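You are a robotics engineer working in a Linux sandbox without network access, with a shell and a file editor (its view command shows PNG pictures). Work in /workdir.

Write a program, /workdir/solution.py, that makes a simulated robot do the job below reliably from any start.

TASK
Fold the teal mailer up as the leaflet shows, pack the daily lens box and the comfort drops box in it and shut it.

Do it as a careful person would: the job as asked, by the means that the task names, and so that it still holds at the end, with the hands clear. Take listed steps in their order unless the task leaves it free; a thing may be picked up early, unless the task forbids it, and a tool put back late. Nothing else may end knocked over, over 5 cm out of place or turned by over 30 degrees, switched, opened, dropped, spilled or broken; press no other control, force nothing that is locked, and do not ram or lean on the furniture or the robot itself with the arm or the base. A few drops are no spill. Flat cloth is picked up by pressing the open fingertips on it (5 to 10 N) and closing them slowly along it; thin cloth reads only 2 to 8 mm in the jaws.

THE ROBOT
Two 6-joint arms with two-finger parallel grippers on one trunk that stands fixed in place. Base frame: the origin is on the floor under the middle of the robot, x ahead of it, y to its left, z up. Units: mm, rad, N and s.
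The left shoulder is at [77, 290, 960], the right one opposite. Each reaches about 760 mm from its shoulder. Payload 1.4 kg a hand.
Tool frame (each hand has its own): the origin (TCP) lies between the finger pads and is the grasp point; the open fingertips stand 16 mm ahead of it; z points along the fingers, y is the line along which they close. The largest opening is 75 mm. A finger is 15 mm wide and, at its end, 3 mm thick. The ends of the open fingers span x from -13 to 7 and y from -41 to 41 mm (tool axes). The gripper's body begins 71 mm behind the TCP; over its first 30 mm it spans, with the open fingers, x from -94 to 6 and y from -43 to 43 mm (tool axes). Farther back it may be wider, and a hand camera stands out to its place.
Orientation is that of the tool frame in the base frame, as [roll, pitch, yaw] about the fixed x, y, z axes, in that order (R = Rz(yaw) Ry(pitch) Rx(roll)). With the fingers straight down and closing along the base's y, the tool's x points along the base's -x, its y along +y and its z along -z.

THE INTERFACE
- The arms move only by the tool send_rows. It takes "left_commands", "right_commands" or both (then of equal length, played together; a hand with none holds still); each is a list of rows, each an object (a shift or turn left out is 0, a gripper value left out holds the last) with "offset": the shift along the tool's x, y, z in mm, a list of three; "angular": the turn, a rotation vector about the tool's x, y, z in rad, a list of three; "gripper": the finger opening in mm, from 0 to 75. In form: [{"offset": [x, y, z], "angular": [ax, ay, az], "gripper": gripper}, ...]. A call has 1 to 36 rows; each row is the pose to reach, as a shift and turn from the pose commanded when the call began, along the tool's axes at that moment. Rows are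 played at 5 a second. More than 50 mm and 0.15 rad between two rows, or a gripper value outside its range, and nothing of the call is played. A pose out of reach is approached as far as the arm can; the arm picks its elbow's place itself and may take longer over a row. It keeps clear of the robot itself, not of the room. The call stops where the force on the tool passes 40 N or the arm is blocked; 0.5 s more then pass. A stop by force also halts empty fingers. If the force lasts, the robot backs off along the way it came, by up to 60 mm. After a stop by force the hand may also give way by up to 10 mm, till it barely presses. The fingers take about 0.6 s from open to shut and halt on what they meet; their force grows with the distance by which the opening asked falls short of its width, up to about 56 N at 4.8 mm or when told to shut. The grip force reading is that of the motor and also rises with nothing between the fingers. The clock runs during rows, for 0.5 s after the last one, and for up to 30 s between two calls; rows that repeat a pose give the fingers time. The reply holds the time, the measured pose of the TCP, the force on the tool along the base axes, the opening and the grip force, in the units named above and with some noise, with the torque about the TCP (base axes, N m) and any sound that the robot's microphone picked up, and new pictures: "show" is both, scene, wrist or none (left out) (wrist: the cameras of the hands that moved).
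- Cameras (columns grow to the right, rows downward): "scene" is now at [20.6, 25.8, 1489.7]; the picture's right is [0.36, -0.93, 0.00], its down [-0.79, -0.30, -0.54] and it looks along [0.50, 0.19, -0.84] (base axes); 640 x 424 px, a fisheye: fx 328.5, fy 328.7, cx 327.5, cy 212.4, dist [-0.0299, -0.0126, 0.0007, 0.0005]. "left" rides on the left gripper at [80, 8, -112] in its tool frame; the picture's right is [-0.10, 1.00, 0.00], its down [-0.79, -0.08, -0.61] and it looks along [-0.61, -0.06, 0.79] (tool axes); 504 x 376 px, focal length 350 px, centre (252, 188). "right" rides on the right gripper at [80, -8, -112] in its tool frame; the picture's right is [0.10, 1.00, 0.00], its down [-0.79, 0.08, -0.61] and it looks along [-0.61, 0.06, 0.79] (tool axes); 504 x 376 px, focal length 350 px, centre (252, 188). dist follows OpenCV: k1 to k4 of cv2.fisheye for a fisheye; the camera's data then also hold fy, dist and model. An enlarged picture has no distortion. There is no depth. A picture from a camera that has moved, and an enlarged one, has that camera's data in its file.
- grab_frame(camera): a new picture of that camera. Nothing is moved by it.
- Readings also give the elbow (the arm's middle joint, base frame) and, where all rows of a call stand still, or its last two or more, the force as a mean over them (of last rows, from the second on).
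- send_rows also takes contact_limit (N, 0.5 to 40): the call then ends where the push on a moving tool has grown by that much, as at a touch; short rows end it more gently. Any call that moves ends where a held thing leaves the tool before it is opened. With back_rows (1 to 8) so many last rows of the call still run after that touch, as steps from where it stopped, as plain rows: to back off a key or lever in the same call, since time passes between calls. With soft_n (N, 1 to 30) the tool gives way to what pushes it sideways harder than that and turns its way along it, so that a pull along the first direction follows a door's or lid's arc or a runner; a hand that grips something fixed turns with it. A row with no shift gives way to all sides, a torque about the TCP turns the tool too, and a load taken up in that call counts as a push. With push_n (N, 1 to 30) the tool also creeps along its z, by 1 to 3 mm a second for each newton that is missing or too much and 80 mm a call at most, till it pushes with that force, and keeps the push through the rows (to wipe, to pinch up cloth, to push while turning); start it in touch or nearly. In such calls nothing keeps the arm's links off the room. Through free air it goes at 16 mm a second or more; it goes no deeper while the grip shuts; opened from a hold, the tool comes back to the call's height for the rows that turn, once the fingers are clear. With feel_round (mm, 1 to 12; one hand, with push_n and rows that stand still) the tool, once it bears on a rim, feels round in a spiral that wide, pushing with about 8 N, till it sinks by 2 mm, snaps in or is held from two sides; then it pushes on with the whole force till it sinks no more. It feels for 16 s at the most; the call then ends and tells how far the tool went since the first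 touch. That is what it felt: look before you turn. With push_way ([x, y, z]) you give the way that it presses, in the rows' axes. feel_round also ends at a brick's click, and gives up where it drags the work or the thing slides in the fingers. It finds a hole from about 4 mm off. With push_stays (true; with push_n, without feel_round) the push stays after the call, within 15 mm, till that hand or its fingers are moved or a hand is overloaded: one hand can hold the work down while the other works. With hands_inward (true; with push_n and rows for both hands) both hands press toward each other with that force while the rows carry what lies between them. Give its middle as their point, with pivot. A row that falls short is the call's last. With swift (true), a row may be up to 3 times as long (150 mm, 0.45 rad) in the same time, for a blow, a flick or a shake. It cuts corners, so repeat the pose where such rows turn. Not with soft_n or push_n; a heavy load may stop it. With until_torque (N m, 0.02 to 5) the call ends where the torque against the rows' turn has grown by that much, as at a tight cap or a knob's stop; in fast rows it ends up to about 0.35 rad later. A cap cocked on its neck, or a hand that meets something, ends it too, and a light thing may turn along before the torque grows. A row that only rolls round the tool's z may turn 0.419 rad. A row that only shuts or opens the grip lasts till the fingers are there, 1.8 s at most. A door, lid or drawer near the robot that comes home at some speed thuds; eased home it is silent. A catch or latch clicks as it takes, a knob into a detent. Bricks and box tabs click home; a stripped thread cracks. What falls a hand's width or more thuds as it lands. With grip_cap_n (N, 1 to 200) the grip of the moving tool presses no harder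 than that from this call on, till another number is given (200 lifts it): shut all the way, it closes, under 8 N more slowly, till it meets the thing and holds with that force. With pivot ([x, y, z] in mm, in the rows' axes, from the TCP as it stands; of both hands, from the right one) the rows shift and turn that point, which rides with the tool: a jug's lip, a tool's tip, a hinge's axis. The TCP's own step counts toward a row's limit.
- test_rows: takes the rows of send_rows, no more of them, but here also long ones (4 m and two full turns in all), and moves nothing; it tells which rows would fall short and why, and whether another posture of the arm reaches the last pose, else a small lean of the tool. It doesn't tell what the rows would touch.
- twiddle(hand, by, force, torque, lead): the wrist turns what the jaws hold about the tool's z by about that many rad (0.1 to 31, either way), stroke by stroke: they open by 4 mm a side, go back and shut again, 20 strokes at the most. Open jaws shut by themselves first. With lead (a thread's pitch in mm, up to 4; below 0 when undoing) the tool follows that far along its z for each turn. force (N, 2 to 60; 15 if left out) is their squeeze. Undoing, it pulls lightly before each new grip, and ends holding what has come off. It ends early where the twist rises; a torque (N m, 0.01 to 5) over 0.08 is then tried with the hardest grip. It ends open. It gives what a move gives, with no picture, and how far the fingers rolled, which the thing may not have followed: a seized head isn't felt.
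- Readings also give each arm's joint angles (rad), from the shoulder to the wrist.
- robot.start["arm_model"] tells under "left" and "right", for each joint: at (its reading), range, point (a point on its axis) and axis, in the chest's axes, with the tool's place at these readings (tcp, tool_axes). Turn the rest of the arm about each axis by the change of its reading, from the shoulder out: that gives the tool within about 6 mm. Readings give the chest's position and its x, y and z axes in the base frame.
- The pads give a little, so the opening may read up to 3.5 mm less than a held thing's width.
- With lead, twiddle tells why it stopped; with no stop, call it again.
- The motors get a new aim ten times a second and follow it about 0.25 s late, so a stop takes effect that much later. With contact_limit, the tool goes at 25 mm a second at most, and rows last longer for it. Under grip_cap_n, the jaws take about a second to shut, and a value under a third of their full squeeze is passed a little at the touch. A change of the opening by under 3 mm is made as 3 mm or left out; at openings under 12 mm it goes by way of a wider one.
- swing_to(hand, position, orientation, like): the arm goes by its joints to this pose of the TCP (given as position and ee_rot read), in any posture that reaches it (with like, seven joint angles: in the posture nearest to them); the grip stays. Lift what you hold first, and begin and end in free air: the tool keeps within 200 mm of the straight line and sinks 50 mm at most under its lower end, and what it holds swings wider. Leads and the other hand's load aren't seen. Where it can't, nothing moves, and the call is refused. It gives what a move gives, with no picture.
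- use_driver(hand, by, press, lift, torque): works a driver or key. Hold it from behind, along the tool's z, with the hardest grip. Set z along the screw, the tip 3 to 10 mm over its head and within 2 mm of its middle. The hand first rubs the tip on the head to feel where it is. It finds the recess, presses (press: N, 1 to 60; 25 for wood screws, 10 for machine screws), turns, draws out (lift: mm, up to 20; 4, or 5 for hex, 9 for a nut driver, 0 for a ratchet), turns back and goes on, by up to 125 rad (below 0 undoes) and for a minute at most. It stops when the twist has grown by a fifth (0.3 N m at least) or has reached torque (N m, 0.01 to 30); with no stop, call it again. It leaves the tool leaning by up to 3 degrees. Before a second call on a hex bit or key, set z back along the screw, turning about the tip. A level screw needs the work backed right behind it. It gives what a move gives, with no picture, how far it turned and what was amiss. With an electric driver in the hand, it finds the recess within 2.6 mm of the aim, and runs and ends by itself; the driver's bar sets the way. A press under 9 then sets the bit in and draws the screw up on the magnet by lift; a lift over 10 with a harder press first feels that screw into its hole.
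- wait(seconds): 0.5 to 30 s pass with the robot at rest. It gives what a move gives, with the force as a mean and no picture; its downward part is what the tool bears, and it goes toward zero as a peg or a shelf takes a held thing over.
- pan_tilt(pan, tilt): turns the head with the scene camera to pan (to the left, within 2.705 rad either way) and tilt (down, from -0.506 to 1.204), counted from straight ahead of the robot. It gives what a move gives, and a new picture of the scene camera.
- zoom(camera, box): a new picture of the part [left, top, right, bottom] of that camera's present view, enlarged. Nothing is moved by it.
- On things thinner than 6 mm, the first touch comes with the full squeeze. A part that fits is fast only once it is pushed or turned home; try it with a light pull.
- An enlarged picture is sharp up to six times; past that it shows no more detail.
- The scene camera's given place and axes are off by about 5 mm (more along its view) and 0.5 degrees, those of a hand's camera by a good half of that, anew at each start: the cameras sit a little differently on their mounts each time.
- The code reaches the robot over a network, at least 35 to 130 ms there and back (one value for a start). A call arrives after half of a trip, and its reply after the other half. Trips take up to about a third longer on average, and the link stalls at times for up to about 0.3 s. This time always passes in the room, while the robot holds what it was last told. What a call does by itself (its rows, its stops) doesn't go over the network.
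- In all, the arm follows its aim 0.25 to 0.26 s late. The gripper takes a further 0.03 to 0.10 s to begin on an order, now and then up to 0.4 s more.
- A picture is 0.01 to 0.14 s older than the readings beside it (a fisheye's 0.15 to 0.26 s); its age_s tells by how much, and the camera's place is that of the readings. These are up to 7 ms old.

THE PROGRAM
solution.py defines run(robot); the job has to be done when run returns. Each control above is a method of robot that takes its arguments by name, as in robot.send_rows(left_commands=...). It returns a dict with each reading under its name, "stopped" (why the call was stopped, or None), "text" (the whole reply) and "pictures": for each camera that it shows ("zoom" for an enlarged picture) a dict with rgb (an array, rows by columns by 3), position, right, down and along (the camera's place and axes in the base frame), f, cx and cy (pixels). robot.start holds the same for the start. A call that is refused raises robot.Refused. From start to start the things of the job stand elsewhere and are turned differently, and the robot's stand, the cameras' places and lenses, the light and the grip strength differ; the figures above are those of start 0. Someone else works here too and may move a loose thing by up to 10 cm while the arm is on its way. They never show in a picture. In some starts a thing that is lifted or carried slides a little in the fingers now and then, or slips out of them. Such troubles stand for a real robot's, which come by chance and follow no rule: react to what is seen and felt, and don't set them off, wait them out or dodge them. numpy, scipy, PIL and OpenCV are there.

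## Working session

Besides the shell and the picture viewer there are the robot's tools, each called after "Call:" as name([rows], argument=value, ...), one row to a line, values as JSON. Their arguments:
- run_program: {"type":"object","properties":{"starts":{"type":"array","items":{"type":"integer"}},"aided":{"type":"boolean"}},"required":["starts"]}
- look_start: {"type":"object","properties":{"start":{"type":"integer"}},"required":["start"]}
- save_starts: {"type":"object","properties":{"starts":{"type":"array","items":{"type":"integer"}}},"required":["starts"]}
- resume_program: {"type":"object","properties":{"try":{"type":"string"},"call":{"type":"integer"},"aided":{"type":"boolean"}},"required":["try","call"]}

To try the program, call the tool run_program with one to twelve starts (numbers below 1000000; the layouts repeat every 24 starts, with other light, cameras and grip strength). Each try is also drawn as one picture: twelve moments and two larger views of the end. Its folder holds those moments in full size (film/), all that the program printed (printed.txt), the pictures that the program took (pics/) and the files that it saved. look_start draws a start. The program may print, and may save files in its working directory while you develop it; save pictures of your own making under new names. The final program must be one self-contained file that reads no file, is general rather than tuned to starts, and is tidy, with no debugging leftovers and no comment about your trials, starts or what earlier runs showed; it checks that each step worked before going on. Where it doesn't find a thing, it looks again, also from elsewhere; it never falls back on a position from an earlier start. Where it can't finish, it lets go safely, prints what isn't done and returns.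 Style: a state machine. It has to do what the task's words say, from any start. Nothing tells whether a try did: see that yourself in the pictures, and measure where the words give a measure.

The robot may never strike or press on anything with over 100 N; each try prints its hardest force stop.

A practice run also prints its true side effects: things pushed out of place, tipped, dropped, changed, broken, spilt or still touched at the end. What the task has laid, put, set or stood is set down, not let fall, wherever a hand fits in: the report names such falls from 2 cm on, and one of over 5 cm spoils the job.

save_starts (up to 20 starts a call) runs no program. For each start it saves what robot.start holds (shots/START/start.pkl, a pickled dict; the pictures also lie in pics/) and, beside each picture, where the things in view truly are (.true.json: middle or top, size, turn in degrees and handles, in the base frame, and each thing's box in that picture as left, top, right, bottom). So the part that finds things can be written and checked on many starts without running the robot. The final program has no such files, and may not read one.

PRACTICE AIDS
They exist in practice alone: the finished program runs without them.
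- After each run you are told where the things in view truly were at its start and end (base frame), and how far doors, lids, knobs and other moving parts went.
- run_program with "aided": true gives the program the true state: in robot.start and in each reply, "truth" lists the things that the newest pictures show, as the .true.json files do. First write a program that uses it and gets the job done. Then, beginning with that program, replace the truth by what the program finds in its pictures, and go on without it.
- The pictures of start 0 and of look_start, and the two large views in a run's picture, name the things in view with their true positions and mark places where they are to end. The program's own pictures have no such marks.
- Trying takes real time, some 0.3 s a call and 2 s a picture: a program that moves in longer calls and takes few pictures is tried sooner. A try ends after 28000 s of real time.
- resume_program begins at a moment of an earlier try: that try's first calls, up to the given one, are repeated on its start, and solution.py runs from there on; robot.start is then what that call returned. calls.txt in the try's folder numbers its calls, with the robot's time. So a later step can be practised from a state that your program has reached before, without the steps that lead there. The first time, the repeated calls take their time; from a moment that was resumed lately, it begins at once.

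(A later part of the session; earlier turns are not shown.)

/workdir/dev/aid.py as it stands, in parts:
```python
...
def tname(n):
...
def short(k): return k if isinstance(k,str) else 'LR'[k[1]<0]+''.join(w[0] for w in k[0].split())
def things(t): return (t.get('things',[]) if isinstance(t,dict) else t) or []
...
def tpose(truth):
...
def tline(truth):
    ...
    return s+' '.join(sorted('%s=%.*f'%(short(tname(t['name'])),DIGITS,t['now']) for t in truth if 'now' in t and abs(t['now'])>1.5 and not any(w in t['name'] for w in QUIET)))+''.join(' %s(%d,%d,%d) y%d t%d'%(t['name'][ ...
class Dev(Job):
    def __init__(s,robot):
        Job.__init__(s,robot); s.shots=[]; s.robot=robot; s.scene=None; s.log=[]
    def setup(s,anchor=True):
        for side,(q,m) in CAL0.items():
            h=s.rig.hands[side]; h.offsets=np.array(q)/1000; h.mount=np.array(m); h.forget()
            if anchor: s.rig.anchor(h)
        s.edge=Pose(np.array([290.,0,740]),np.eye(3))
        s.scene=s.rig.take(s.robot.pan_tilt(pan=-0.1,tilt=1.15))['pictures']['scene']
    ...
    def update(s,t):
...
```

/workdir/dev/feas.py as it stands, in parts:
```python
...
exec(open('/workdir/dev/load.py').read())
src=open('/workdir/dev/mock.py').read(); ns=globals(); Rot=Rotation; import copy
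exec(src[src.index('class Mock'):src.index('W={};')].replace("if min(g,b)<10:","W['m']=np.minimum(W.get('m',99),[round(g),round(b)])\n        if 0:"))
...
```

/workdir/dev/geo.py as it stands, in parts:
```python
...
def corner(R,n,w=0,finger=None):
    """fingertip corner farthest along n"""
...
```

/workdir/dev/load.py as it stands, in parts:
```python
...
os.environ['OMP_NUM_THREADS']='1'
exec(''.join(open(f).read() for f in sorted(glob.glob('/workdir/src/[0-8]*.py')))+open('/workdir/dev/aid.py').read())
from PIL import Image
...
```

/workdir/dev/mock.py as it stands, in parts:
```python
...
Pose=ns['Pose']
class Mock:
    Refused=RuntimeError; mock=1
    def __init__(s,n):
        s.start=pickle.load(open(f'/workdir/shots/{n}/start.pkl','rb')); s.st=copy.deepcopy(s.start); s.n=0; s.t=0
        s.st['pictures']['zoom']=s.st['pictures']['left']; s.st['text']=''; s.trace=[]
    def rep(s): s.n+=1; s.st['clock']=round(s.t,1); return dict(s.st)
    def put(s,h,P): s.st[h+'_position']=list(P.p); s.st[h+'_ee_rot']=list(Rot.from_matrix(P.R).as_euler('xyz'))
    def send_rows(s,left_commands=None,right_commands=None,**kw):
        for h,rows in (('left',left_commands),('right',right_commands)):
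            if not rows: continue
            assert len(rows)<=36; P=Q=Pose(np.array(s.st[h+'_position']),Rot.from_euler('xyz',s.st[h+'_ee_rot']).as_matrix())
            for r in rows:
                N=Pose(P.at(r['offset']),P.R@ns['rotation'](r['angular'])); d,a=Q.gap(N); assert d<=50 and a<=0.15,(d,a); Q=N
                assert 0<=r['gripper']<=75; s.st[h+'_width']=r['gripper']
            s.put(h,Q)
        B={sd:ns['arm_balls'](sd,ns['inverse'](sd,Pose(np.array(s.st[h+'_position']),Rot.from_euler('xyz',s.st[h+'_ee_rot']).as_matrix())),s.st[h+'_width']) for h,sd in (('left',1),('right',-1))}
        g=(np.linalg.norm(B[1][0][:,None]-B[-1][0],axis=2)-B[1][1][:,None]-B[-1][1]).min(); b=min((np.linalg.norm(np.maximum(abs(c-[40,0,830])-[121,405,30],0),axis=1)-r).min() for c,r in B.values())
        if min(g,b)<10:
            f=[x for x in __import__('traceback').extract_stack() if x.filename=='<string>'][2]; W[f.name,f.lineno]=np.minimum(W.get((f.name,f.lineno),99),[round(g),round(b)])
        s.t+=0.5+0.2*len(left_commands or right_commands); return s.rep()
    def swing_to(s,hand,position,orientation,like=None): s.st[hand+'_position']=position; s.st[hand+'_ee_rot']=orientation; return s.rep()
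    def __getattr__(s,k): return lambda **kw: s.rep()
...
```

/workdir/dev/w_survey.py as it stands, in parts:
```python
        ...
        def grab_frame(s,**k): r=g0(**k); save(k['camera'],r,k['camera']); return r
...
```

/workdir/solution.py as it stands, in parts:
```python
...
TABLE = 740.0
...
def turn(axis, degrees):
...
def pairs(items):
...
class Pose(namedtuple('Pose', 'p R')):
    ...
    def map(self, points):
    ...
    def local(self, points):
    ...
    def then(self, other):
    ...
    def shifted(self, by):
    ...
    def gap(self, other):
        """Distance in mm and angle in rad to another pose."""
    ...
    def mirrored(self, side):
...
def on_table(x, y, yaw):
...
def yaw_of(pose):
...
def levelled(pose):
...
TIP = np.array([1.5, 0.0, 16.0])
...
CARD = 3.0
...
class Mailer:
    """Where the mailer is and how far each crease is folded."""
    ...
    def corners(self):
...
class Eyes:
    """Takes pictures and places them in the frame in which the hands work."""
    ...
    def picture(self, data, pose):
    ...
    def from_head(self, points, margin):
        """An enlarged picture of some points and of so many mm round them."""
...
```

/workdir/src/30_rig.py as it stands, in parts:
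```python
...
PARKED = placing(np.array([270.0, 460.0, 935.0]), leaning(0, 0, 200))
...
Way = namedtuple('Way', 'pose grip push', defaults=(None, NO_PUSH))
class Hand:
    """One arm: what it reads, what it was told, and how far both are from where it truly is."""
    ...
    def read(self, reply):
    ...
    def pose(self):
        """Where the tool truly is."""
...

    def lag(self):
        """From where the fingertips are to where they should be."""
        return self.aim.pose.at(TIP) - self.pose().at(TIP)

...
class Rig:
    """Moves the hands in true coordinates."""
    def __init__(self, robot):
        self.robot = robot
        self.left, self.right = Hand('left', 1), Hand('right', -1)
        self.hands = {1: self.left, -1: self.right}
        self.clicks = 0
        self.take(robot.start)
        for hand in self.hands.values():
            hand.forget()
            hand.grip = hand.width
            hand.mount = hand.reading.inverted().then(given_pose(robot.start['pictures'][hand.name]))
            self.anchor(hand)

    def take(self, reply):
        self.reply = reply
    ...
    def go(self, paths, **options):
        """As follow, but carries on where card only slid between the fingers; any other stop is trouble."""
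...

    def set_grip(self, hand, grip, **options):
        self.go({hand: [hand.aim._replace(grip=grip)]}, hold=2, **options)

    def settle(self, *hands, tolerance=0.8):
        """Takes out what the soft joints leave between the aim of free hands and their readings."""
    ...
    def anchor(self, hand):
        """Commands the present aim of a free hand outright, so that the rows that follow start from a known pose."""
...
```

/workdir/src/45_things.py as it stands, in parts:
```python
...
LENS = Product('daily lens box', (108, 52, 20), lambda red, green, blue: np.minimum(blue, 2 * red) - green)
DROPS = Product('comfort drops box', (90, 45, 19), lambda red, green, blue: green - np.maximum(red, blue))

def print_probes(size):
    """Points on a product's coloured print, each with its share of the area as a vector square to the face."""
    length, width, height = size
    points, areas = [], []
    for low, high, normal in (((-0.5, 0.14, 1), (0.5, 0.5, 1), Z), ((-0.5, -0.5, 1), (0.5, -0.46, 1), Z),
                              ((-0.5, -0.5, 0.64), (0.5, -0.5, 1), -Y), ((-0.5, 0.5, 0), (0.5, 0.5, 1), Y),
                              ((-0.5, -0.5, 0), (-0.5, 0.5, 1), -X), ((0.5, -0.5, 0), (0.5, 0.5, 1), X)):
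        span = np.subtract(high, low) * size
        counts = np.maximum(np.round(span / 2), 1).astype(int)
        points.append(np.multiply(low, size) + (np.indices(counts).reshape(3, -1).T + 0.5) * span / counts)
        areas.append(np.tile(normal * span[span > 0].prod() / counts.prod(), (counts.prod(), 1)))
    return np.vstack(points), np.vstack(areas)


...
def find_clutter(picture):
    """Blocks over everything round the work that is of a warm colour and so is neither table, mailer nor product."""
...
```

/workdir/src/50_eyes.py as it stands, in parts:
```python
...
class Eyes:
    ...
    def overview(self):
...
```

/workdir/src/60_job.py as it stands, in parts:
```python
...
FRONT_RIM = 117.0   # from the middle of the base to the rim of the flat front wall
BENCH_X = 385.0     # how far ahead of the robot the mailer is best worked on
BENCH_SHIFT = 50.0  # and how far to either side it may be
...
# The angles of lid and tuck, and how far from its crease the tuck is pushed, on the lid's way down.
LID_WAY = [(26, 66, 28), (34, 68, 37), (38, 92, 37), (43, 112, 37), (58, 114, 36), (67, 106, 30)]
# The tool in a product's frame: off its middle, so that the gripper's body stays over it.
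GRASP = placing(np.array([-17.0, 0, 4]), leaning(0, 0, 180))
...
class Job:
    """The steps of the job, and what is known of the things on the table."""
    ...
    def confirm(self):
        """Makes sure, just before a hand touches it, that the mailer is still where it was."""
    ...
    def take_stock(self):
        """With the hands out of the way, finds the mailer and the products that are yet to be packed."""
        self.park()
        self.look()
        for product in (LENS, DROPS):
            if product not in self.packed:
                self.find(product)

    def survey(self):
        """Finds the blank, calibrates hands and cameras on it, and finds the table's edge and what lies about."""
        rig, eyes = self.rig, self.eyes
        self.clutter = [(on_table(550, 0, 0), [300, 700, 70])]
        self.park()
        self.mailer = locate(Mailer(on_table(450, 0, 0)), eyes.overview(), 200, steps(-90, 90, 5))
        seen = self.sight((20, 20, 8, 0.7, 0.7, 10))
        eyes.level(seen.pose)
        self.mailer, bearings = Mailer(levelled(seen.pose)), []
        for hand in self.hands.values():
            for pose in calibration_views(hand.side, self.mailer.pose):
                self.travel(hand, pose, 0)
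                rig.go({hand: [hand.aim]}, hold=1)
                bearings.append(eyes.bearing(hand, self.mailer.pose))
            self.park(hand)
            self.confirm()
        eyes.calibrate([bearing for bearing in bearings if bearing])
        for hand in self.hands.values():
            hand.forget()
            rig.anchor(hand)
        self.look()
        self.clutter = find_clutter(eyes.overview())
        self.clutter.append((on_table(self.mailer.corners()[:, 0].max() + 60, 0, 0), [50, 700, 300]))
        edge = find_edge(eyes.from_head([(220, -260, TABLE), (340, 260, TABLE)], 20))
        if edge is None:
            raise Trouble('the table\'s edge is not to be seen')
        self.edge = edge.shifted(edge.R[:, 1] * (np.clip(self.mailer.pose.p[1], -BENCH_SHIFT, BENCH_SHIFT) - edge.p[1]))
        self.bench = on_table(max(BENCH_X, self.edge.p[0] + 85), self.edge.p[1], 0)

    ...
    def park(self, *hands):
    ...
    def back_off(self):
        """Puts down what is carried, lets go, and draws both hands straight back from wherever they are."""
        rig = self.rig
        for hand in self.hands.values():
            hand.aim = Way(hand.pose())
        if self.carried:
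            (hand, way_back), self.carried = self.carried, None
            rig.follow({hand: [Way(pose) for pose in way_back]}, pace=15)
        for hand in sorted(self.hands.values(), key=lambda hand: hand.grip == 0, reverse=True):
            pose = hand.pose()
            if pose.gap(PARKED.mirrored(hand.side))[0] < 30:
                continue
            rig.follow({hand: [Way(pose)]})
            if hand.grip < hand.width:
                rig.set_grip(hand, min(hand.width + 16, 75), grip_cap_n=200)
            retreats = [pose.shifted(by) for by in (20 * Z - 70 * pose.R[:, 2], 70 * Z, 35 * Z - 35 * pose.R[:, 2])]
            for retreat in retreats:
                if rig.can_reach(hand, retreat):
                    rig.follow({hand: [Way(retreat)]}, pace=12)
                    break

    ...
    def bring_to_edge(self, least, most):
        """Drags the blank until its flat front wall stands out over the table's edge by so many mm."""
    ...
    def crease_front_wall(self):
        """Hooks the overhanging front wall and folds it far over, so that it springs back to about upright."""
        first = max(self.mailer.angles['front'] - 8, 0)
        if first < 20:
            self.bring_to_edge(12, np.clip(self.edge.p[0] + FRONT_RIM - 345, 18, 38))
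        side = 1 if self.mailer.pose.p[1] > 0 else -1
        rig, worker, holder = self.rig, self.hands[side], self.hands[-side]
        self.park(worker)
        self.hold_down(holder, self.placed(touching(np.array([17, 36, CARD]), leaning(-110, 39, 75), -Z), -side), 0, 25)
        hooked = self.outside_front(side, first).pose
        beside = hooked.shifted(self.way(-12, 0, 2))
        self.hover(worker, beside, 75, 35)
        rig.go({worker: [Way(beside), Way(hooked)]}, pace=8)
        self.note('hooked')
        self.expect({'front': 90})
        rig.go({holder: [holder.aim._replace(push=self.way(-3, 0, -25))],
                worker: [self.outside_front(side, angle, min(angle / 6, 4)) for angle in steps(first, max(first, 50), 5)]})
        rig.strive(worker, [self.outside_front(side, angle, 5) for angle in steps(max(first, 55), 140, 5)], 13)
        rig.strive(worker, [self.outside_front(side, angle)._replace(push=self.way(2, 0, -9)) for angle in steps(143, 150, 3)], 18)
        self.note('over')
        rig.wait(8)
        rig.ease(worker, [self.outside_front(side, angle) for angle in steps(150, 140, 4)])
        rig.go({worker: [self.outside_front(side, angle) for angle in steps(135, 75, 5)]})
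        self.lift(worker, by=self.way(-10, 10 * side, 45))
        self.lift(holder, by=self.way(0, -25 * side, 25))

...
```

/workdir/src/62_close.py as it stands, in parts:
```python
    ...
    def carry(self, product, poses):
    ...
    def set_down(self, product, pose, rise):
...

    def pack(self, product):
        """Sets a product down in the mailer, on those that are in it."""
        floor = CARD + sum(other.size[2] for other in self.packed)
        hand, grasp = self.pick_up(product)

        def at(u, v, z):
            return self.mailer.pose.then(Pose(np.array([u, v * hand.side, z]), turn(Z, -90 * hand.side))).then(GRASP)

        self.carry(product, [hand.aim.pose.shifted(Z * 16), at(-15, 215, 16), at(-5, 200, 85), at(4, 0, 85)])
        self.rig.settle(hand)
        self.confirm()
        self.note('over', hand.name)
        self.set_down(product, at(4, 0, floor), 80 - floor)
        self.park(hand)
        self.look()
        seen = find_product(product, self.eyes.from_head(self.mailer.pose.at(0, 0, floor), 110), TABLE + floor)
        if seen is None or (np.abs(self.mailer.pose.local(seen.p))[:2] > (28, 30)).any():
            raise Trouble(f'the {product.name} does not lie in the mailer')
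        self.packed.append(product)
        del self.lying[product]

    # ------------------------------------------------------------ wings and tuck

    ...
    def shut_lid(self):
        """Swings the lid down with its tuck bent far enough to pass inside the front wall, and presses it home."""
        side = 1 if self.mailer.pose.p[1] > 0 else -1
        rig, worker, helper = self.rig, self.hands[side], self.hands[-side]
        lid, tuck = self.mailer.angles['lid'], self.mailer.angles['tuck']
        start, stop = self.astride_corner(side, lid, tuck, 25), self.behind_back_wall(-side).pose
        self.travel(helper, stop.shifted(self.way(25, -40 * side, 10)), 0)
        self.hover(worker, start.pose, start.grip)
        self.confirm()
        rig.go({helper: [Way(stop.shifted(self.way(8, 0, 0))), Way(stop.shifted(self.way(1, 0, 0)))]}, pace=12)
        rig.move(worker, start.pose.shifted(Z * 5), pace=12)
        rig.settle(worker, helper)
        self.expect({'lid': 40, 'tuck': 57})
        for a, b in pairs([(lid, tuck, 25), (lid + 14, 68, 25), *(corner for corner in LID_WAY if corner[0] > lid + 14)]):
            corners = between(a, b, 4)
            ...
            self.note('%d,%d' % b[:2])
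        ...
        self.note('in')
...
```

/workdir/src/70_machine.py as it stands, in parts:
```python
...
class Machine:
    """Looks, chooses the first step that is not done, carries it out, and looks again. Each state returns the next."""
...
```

```bash
cd /workdir; python3 - <<'E'
def sub(f,*pairs):
    s=open(f).read()
    for a,b in zip(pairs[::2],pairs[1::2]):
        assert a in s,(f,a)
        s=s.replace(a,b)
    open(f,'w').write(s)
open('dev/ed.py','w').write('''def sub(f,*pairs):
    f='/workdir/src/'+f if '/' not in f else f
    import glob; f=glob.glob(f+'*')[0]; s=open(f).read()
    for a,b in zip(pairs[::2],pairs[1::2]):
        assert a in s,(f,a)
        s=s.replace(a,b)
    open(f,'w').write(s)
def cut(f,a,b,new):
    import glob; f=glob.glob('/workdir/src/'+f+'*')[0]; s=open(f).read(); i=s.index(a); j=s.index(b,i) if b else len(s)
    open(f,'w').write(s[:i]+new+s[j:])
''')
sub('src/30_rig.py','''            self.anchor(hand)

''','\n','''    def set_grip(self, hand, grip, **options):
        self.go({hand: [hand.aim._replace(grip=grip)]}, hold=2, **options)''','''    def set_grip(self, hand, grip, newtons=200):
        self.go({hand: [hand.aim._replace(grip=grip)]}, hold=2, grip_cap_n=newtons)''',
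'''    def lag(self):''','''    def gripping(self):
        return self.width > self.grip + 1

    def lag(self):''')
import re
for f in ('src/60_job.py','src/62_close.py'):
    s=open(f).read(); s=s.replace(', grip_cap_n=200)',')').replace('grip_cap_n=','newtons='); open(f,'w').write(s)
sub('src/60_job.py','''        self.clutter = [(on_table(550, 0, 0), [300, 700, 70])]
        self.park()
''','''        self.mailer, self.clutter = None, [(on_table(550, 0, 0), [300, 700, 60])]
        for hand in self.hands.values():
            rig.anchor(hand)
        self.park()
''','''        self.mailer, bearings = Mailer(levelled(seen.pose)), []
''','''        self.mailer, bearings = Mailer(levelled(seen.pose)), []
        behind_blank = (on_table(self.mailer.corners()[:, 0].max() + 60, 0, 0), [50, 700, 300])
        self.clutter.append(behind_blank)
''','''        self.clutter = find_clutter(eyes.overview())
        self.clutter.append((on_table(self.mailer.corners()[:, 0].max() + 60, 0, 0), [50, 700, 300]))
''','''        self.clutter = [*find_clutter(eyes.overview()), behind_blank]
''','''self.bring_to_edge(12, np.clip(self.edge.p[0] + FRONT_RIM - 345, 18, 38))''',
'''self.bring_to_edge(*(np.interp(self.edge.p[0], [240, 275], overhangs) for overhangs in ([12, 20], [18, 36])))''',
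'''key=lambda hand: hand.grip == 0, reverse=True)''','key=Hand.gripping)','if hand.grip < hand.width:','if hand.gripping():',
'''        for product in (LENS, DROPS):
            if product not in self.packed:
                self.find(product)
''','''        for product in PRODUCTS[len(self.packed):]:
            if product is PRODUCTS[len(self.packed)] and len(self.latched) == 2 and self.lies_inside(product):
                self.packed.append(product)
                self.lying.pop(product, None)
                return
            self.find(product)
''')
sub('src/45_things.py','''

def print_probes''','''PRODUCTS = (LENS, DROPS)


def print_probes''')
sub('src/70_machine.py','(LENS, DROPS)','PRODUCTS')
s=open('src/62_close.py').read(); a=s.index("    def pack(self"); b=s.index("    # ------------------------------------------------------------ wings and tuck")
s=s[:a]+'''    def floor(self):
        """How high over the table the next product is to lie in the mailer."""
        return CARD + sum(product.size[2] for product in self.packed)

    def pack(self, product):
        """Sets a product down in the mailer, on those that are in it."""
        hand, _ = self.pick_up(product)

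        def at(u, v, z, yaw=-90):
            return self.mailer.pose.then(Pose(np.array([u, v * hand.side, z]), turn(Z, yaw * hand.side))).then(GRASP)

        self.carry(product, [hand.aim.pose.shifted(Z * 16), at(-5, 215, 16, 0), at(-5, 190, 85), at(4, 0, 85)])
        self.rig.settle(hand)
        self.confirm()
        self.note('over', hand.name)
        self.set_down(product, at(4, 0, self.floor()), 80 - self.floor())

    def lies_inside(self, product):
        seen = find_product(product, self.eyes.from_head(self.mailer.pose.at(0, 0, self.floor()), 110), TABLE + self.floor())
        return seen is not None and (np.abs(self.mailer.pose.local(seen.p))[:2] < (28, 32)).all()

'''+s[b:]
s=s.replace("""pairs([(lid, tuck, 25), (lid + 14, 68, 25), *(corner for corner in LID_WAY if corner[0] > lid + 14)])""",
"""pairs([(lid, tuck, 25), *((max(angle, lid + 2 + 2 * i), *rest) for i, (angle, *rest) in enumerate(LID_WAY))])""")
open('src/62_close.py','w').write(s)
sub('src/60_job.py','LID_WAY = [(26','LID_WAY = [(10, 68, 25), (26')
E
cp dev/aid.py dev/aid_052.py; python3 - <<'E'
s=open('/workdir/dev/aid.py').read()
s=s[:s.index('class Dev(Job)')]+'''LOG=[]; OUT=[]
def say(*a):
    OUT.append(' '.join(map(str,a)))
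_print=print
def print(*a):
    say(*a)
    if a[0] in('Trouble:','Not done:') or str(a[0]).startswith('Done'): _print(str(OUT[-1])[:160])
class Wrap:
    def __init__(s,r,n=0): s.r=r; s.start=r.start; s.Refused=r.Refused; s.n=n; s.last=None
    def __getattr__(s,k):
        f=getattr(s.r,k)
        def g(**kw):
            s.n+=1; r=f(**kw)
            if k in('zoom','grab_frame'): s.last=(list(r['pictures'].values())[0],things(r.get('truth')))
            return r
        return g
def plain(x):
    if isinstance(x,Product): return ('#prod',x.name)
    if isinstance(x,Pose): return ('#pose',x.p,x.R)
    if isinstance(x,Way): return ('#way',plain(x.pose),x.grip,x.push)
    if isinstance(x,Mailer): return ('#mailer',plain(x.pose),dict(x.angles))
    if isinstance(x,Hand): return ('#hand',x.side)
    if isinstance(x,dict): return {plain(k):plain(v) for k,v in x.items()}
    if isinstance(x,(list,tuple)): return type(x)(map(plain,x))
    return x.copy() if isinstance(x,np.ndarray) else x
def rich(x,hands=None):
    if isinstance(x,tuple) and x and isinstance(x[0],str) and x[0][:1]=='#':
        k=x[0]
        return {p.name:p for p in PRODUCTS}[x[1]] if k=='#prod' else Pose(*x[1:]) if k=='#pose' else Way(rich(x[1]),*x[2:]) if k=='#way' else hands[x[1]] if k=='#hand' else Mailer(rich(x[1]),x[2])
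    if isinstance(x,dict): return {rich(k,hands):rich(v,hands) for k,v in x.items()}
    if isinstance(x,(list,tuple)): return type(x)(rich(v,hands) for v in x)
    return x
def now(t): return {tname(x['name']):x['now'] for x in t if 'now' in x and x['name'].startswith('teal')}
def sm(m,free): return 'M(%.0f,%.0f) y%.1f '%(*m.pose.p[:2],yaw_of(m.pose))+' '.join('%s=%.0f'%(short(k),m.angles[k]) for k in free)
NOTES=True
class Dev(Job):
    def state(s):
        return plain(dict(job={k:v for k,v in vars(s).items() if k not in('rig','eyes','hands','robot')},hands={k:dict(vars(h)) for k,h in s.hands.items()},fix=s.eyes.fix,scene={k:(np.zeros(v.shape,bool) if k=='rgb' else v) for k,v in s.eyes.scene.items()} if not LOG else None,call=s.rig.robot.n,clock=s.rig.reply.get('clock')))
    def keep(s,tag,**k):
        pic,t=s.rig.robot.last or (None,[])
        if pic is not None and not isinstance(pic['rgb'],bytes): pic=dict(pic,rgb=cv2.imencode('.jpg',pic['rgb'][...,::-1],[cv2.IMWRITE_JPEG_QUALITY,96,cv2.IMWRITE_JPEG_SAMPLING_FACTOR,cv2.IMWRITE_JPEG_SAMPLING_FACTOR_444])[1].tobytes())
        LOG.append(dict(tag=tag,pic=pic,truth=t,state=s.state(),**plain(k))); return t
    def hl(s):
        return ' '.join('%s e%s F%s w%.1f'%(h.name[0],np.round(h.pose().at(TIP)-h.aim.pose.at(TIP)).astype(int),np.round(h.force).astype(int),h.width)+('' if not h.aim.push.any() else ' P%s'%np.round(h.aim.push).astype(int)) for h in s.hands.values() if np.linalg.norm(h.aim.pose.p-PARKED.mirrored(h.side).p)>5)
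    def note(s,tag,cam=None):
        if not NOTES: return
        if tag in('grip','down','pinched'): return say('  .',tag,s.hl())
        if cam: s.rig.robot.grab_frame(camera=cam)
        else: s.eyes.from_head(s.mailer.pose.at(20,0,50),200)
        t=s.keep(tag); say('  [%d] %s:'%(len(LOG)-1,tag),tline(t),'|',s.hl())
    def sightings(s,leeway):
        for i,(m,q) in enumerate(Job.sightings(s,leeway)):
            t=s.keep('look',seen=m,share=q,leeway=leeway); T,tt=tpose(t); a=now(t)
            say('  [%d] look%s q%.2f'%(len(LOG)-1,i or '',q),'M(%.0f,%.0f) y%.0f'%(*m.pose.p[:2],yaw_of(m.pose)),'' if T is None else 'err(%.0f,%.0f) %.1f t%d'%(*(m.pose.p-T.p)[:2],yaw_of(m.pose)-yaw_of(T),tt['tilt']),
                ' '.join('%s=%.0f%s'%(short(k),m.angles[k],'/%.0f'%a[k] if k in a else '') for k in m.angles if k in s.free or abs(a.get(k,m.angles[k])-m.angles[k])>4),s.hl())
            yield m,q
_fp=find_product
def find_product(product,picture,level=TABLE):
    r=_fp(product,picture,level)
    if 'D' in globals():
        t=[t for t in D.keep('find',seen=r,cam=picture.pose,level=level) if t['name']==product.name]
        was=D.lying.get(product)
        if r is None or was is None or r.gap(was)[0]>2.5: say('  [%d] find'%(len(LOG)-1),product.name[:5],'none' if r is None else '(%.0f,%.0f) y%.0f'%(*r.p[:2],yaw_of(r)),'true (%d,%d,%d) y%d t%d'%(*t[0]['centre'],t[0]['yaw'],t[0]['tilt']) if t else '')
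    return r
_take=Rig.take
def take(s,reply):
    t=[l[:150] for l in reply.get('text','').split('\\n') if l.startswith('heard')]
    if t: say('  SOUND',t)
    if reply.get('stopped'): say('  STOP',reply['stopped'][:70])
    return _take(s,reply)
Rig.take=take
class DevMachine(Machine):
    stop=None
    def choose(s):
        s.job.keep('choose'); say('@%d [%d] t=%s'%(s.job.rig.robot.n,len(LOG)-1,s.job.rig.reply.get('clock'))); flush(False)
        r=Machine.choose(s)
        if s.step and s.stop and any(w in s.step.name for w in s.stop): return None
        return r
    def recover(s):
        say('  at',s.job.hl())
        if s.job.mailer: s.job.note('trouble')
        return Machine.recover(s)
    def work(s):
        try: return Machine.work(s)
        except Trouble as e: say('  from',[(f.name,f.lineno) for f in traceback.extract_tb(e.__traceback__)][2:6]); raise
def flush(all=True):
    open('log.txt','w').write('\\n'.join(OUT)+'\\n')
    if all: pickle.dump(LOG,open('log.pkl','wb'))
def restore(robot,run,i):
    L=pickle.load(open(glob.glob('/workdir/runs/%s*/log.pkl'%run)[0],'rb')); st=L[i]['state']; w=Wrap(robot,st['call'])
    d=Dev.__new__(Dev); d.rig=r=Rig.__new__(Rig); d.eyes=e=Eyes.__new__(Eyes); r.robot=e.robot=w; e.rig=r; r.clicks=0; r.reply=robot.start
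    r.left,r.right=Hand('left',1),Hand('right',-1); d.hands=r.hands={1:r.left,-1:r.right}
    for k,h in r.hands.items(): vars(h).update(rich(st['hands'][k]))
    vars(d).update(rich(st['job'],r.hands)); e.fix=rich(st['fix']); e.scene=L[0]['state']['scene']
    return d
import glob
RESUME=None; STOP=None
def work(d): m=DevMachine(d); m.stop=STOP; m.run()
def run(robot):
    global D
    D=d=restore(robot,*RESUME) if RESUME else Dev(Wrap(robot))
    try: work(d)
    except Exception as e:
        _print('ERR',[(f.name,f.lineno) for f in traceback.extract_tb(e.__traceback__)][1:],repr(e)[:500])
    finally: say('end t=%s'%d.rig.reply.get('clock')); flush()
'''
open('/workdir/dev/aid.py','w').write(s)
E
cat > dev/mk.sh <<'E'
#!/bin/bash
# usage: mk.sh  (overrides on stdin)
cd /workdir; cat > dev/work.py; cat src/[0-8]*.py dev/aid.py dev/work.py > solution.py; python3 -m py_compile solution.py; python3 -m pyflakes <(cat src/[0-8]*.py) 2>/dev/null | head
E
cat > dev/mock2.py <<'E'
# dry run of the whole machine with a kinematic robot and perception that echoes the belief
import sys,io,contextlib,copy,collections
exec(''.join(open(f).read() for f in sorted(__import__('glob').glob('/workdir/src/[0-8]*.py')))); import pickle,time,traceback
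src=open('/workdir/dev/mock.py').read(); ns=globals(); Rot=Rotation
exec(src[src.index('class Mock'):src.index('W={};')].replace("if min(g,b)<10:","if min(g,b)<6:").replace("if x.filename=='<string>'][2]","if x.filename=='<string>' and x.name in dir(Job) and x.name!='work'][0]").replace("s.st[h+'_width']=r['gripper']","s.st[h+'_width']=max(r['gripper'],J.held.get(h,0))"))
class K(Job):
    held={}
    def note(s,*a): pass
    def sight(s,leeway=None): return s.mailer
    def find(s,p): return s.lying.setdefault(p,s.P[p])
    def survey(s):
        for h in s.hands.values(): s.rig.anchor(h)
        s.park(); s.mailer=Mailer(s.M); y=np.clip(s.M.p[1],-BENCH_SHIFT,BENCH_SHIFT); s.edge=on_table(s.E,y,0); s.bench=on_table(max(BENCH_X,s.E+85),y,0); s.clutter=s.C
    def pick_up(s,p):
        global find_product
        find_product=lambda *a: s.lying[p]; s.eyes.from_hand=lambda h:None; return Job.pick_up(s,p)
    def check_grip(s,p): pass
    def seat_tabs(s,h): Job.seat_tabs(s,h); return True
    def pack(s,p): Job.pack(s,p); s.inside=p
    def lies_inside(s,p): return getattr(s,'inside',None) is p
LAY={0:(289,(461,-58,4),(450,282,140),(468,-362,-164),(652,387),(617,-518)),1:(292,(483,-112,-28),(498,208,85),(438,-487,-11),(652,337),(640,-480)),3:(240,(421,-84,4),(383,257,-1),(427,-413,107),(602,337),(600,-500)),
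 6:(299,(476,39,15),(433,411,13),(473,-291,-51),(652,487),(650,-400)),7:(305,(460,-26,-12),(481,321,100),(492,-336,144),(652,400),(650,-480)),9:(237,(433,83,2),(435,349,10),(412,-283,-123),(602,487),(620,-380)),10:(297,(473,-134,4),(481,179,-64),(479,-438,-124),(652,290),(650,-560)),11:(243,(413,138,5),(445,401,125),(424,-233,-119),(602,537),(644,-346))}
for n in map(int,sys.argv[1:]):
    e,M,a,b,c,d=LAY[n]; W={}; m=Mock(0); m.Refused=RuntimeError; J=K(m); J.E=e; J.M=on_table(*M); J.P={LENS:on_table(*a),DROPS:on_table(*b)}
    J.C=[(on_table(*c,0),[100,105,60]),(on_table(*d,0),[110,110,60]),(on_table(M[0]+340,0,0),[50,700,300])]
    o=io.StringIO(); t=time.time()
    class MM(Machine):
        def work(s):
            try: return Machine.work(s)
            except Trouble as e: print('Trouble from',s.step.name,[(f.name,f.lineno) for f in traceback.extract_tb(e.__traceback__)][2:5]); raise
    try:
        with contextlib.redirect_stdout(o): MM(J).run()
    except Exception as e: print('ERR',[(f.name,f.lineno) for f in traceback.extract_tb(e.__traceback__)][3:],repr(e))
    L=o.getvalue().splitlines(); print(n,len([l for l in L if l[:4]=='Step']),'steps',round(m.t),'s; cpu',round(time.time()-t),[l for l in L if l[:4]!='Step'][:6],L[-1:],W,flush=True)
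E
(python3 dev/mock2.py 0 3 9 10 > /tmp/m1.txt 2>&1 &); python3 dev/mock2.py 1 6 7 11; sleep 5; cat /tmp/m1.txt
```

```text
1 6 steps 28 s; cpu 0 ["Trouble from raise the back wall [('raise_back_wall', 1298), ('bring_to_edge', 1276), ('drag', 1259)]", "Trouble: a pose is out of the left arm's reach", "Trouble from raise the back wall [('raise_back_wall', 1298), ('bring_to_edge', 1276), ('drag', 1259)]", "Trouble: a pose is out of the left arm's reach", "Trouble from raise the back wall [('raise_back_wall', 1298), ('bring_to_edge', 1276), ('drag', 1259)]", "Trouble: a pose is out of the left arm's reach"] ['Not done: raise the back wall and what comes after it.'] {}
6 7 steps 80 s; cpu 1 ["Trouble from raise the back wall [('raise_back_wall', 1298), ('bring_to_edge', 1276), ('drag', 1259)]", "Trouble: a pose is out of the right arm's reach", "Trouble from raise the back wall [('raise_back_wall', 1298), ('bring_to_edge', 1276), ('drag', 1259)]", "Trouble: a pose is out of the right arm's reach", "Trouble from raise the back wall [('raise_back_wall', 1298), ('bring_to_edge', 1276), ('drag', 1259)]", "Trouble: a pose is out of the right arm's reach"] ['Not done: raise the back wall and what comes after it.'] {}
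7 17 steps 736 s; cpu 6 ['Done: the mailer is folded, packed and shut.'] ['Done: the mailer is folded, packed and shut.'] {}
11 18 steps 776 s; cpu 7 ['Done: the mailer is folded, packed and shut.'] ['Done: the mailer is folded, packed and shut.'] {}
0 17 steps 736 s; cpu 6 ['Done: the mailer is folded, packed and shut.'] ['Done: the mailer is folded, packed and shut.'] {}
3 18 steps 771 s; cpu 7 ['Done: the mailer is folded, packed and shut.'] ['Done: the mailer is folded, packed and shut.'] {}
```

```bash
cd /workdir; ls; wc -l src/*; cat /tmp/m1.txt | tail -30
```

```text
__pycache__
backup
dev
pics
runs
shots
solution.py
src
start0
  128 src/00_head.py
  114 src/10_arm.py
   76 src/20_blank.py
  306 src/30_rig.py
  193 src/40_vision.py
   79 src/45_things.py
  102 src/50_eyes.py
  553 src/60_job.py
  215 src/62_close.py
   86 src/70_machine.py
 1852 total
0 17 steps 736 s; cpu 6 ['Done: the mailer is folded, packed and shut.'] ['Done: the mailer is folded, packed and shut.'] {}
3 18 steps 771 s; cpu 7 ['Done: the mailer is folded, packed and shut.'] ['Done: the mailer is folded, packed and shut.'] {}
9 18 steps 772 s; cpu 7 ['Done: the mailer is folded, packed and shut.'] ['Done: the mailer is folded, packed and shut.'] {}
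10 6 steps 26 s; cpu 0 ["Trouble from raise the back wall [('raise_back_wall', 1298), ('bring_to_edge', 1276), ('drag', 1259)]", "Trouble: a pose is out of the left arm's reach", "Trouble from raise the back wall [('raise_back_wall', 1298), ('bring_to_edge', 1276), ('drag', 1259)]", "Trouble: a pose is out of the left arm's reach", "Trouble from raise the back wall [('raise_back_wall', 1298), ('bring_to_edge', 1276), ('drag', 1259)]", "Trouble: a pose is out of the left arm's reach"] ['Not done: raise the back wall and what comes after it.'] {}
```

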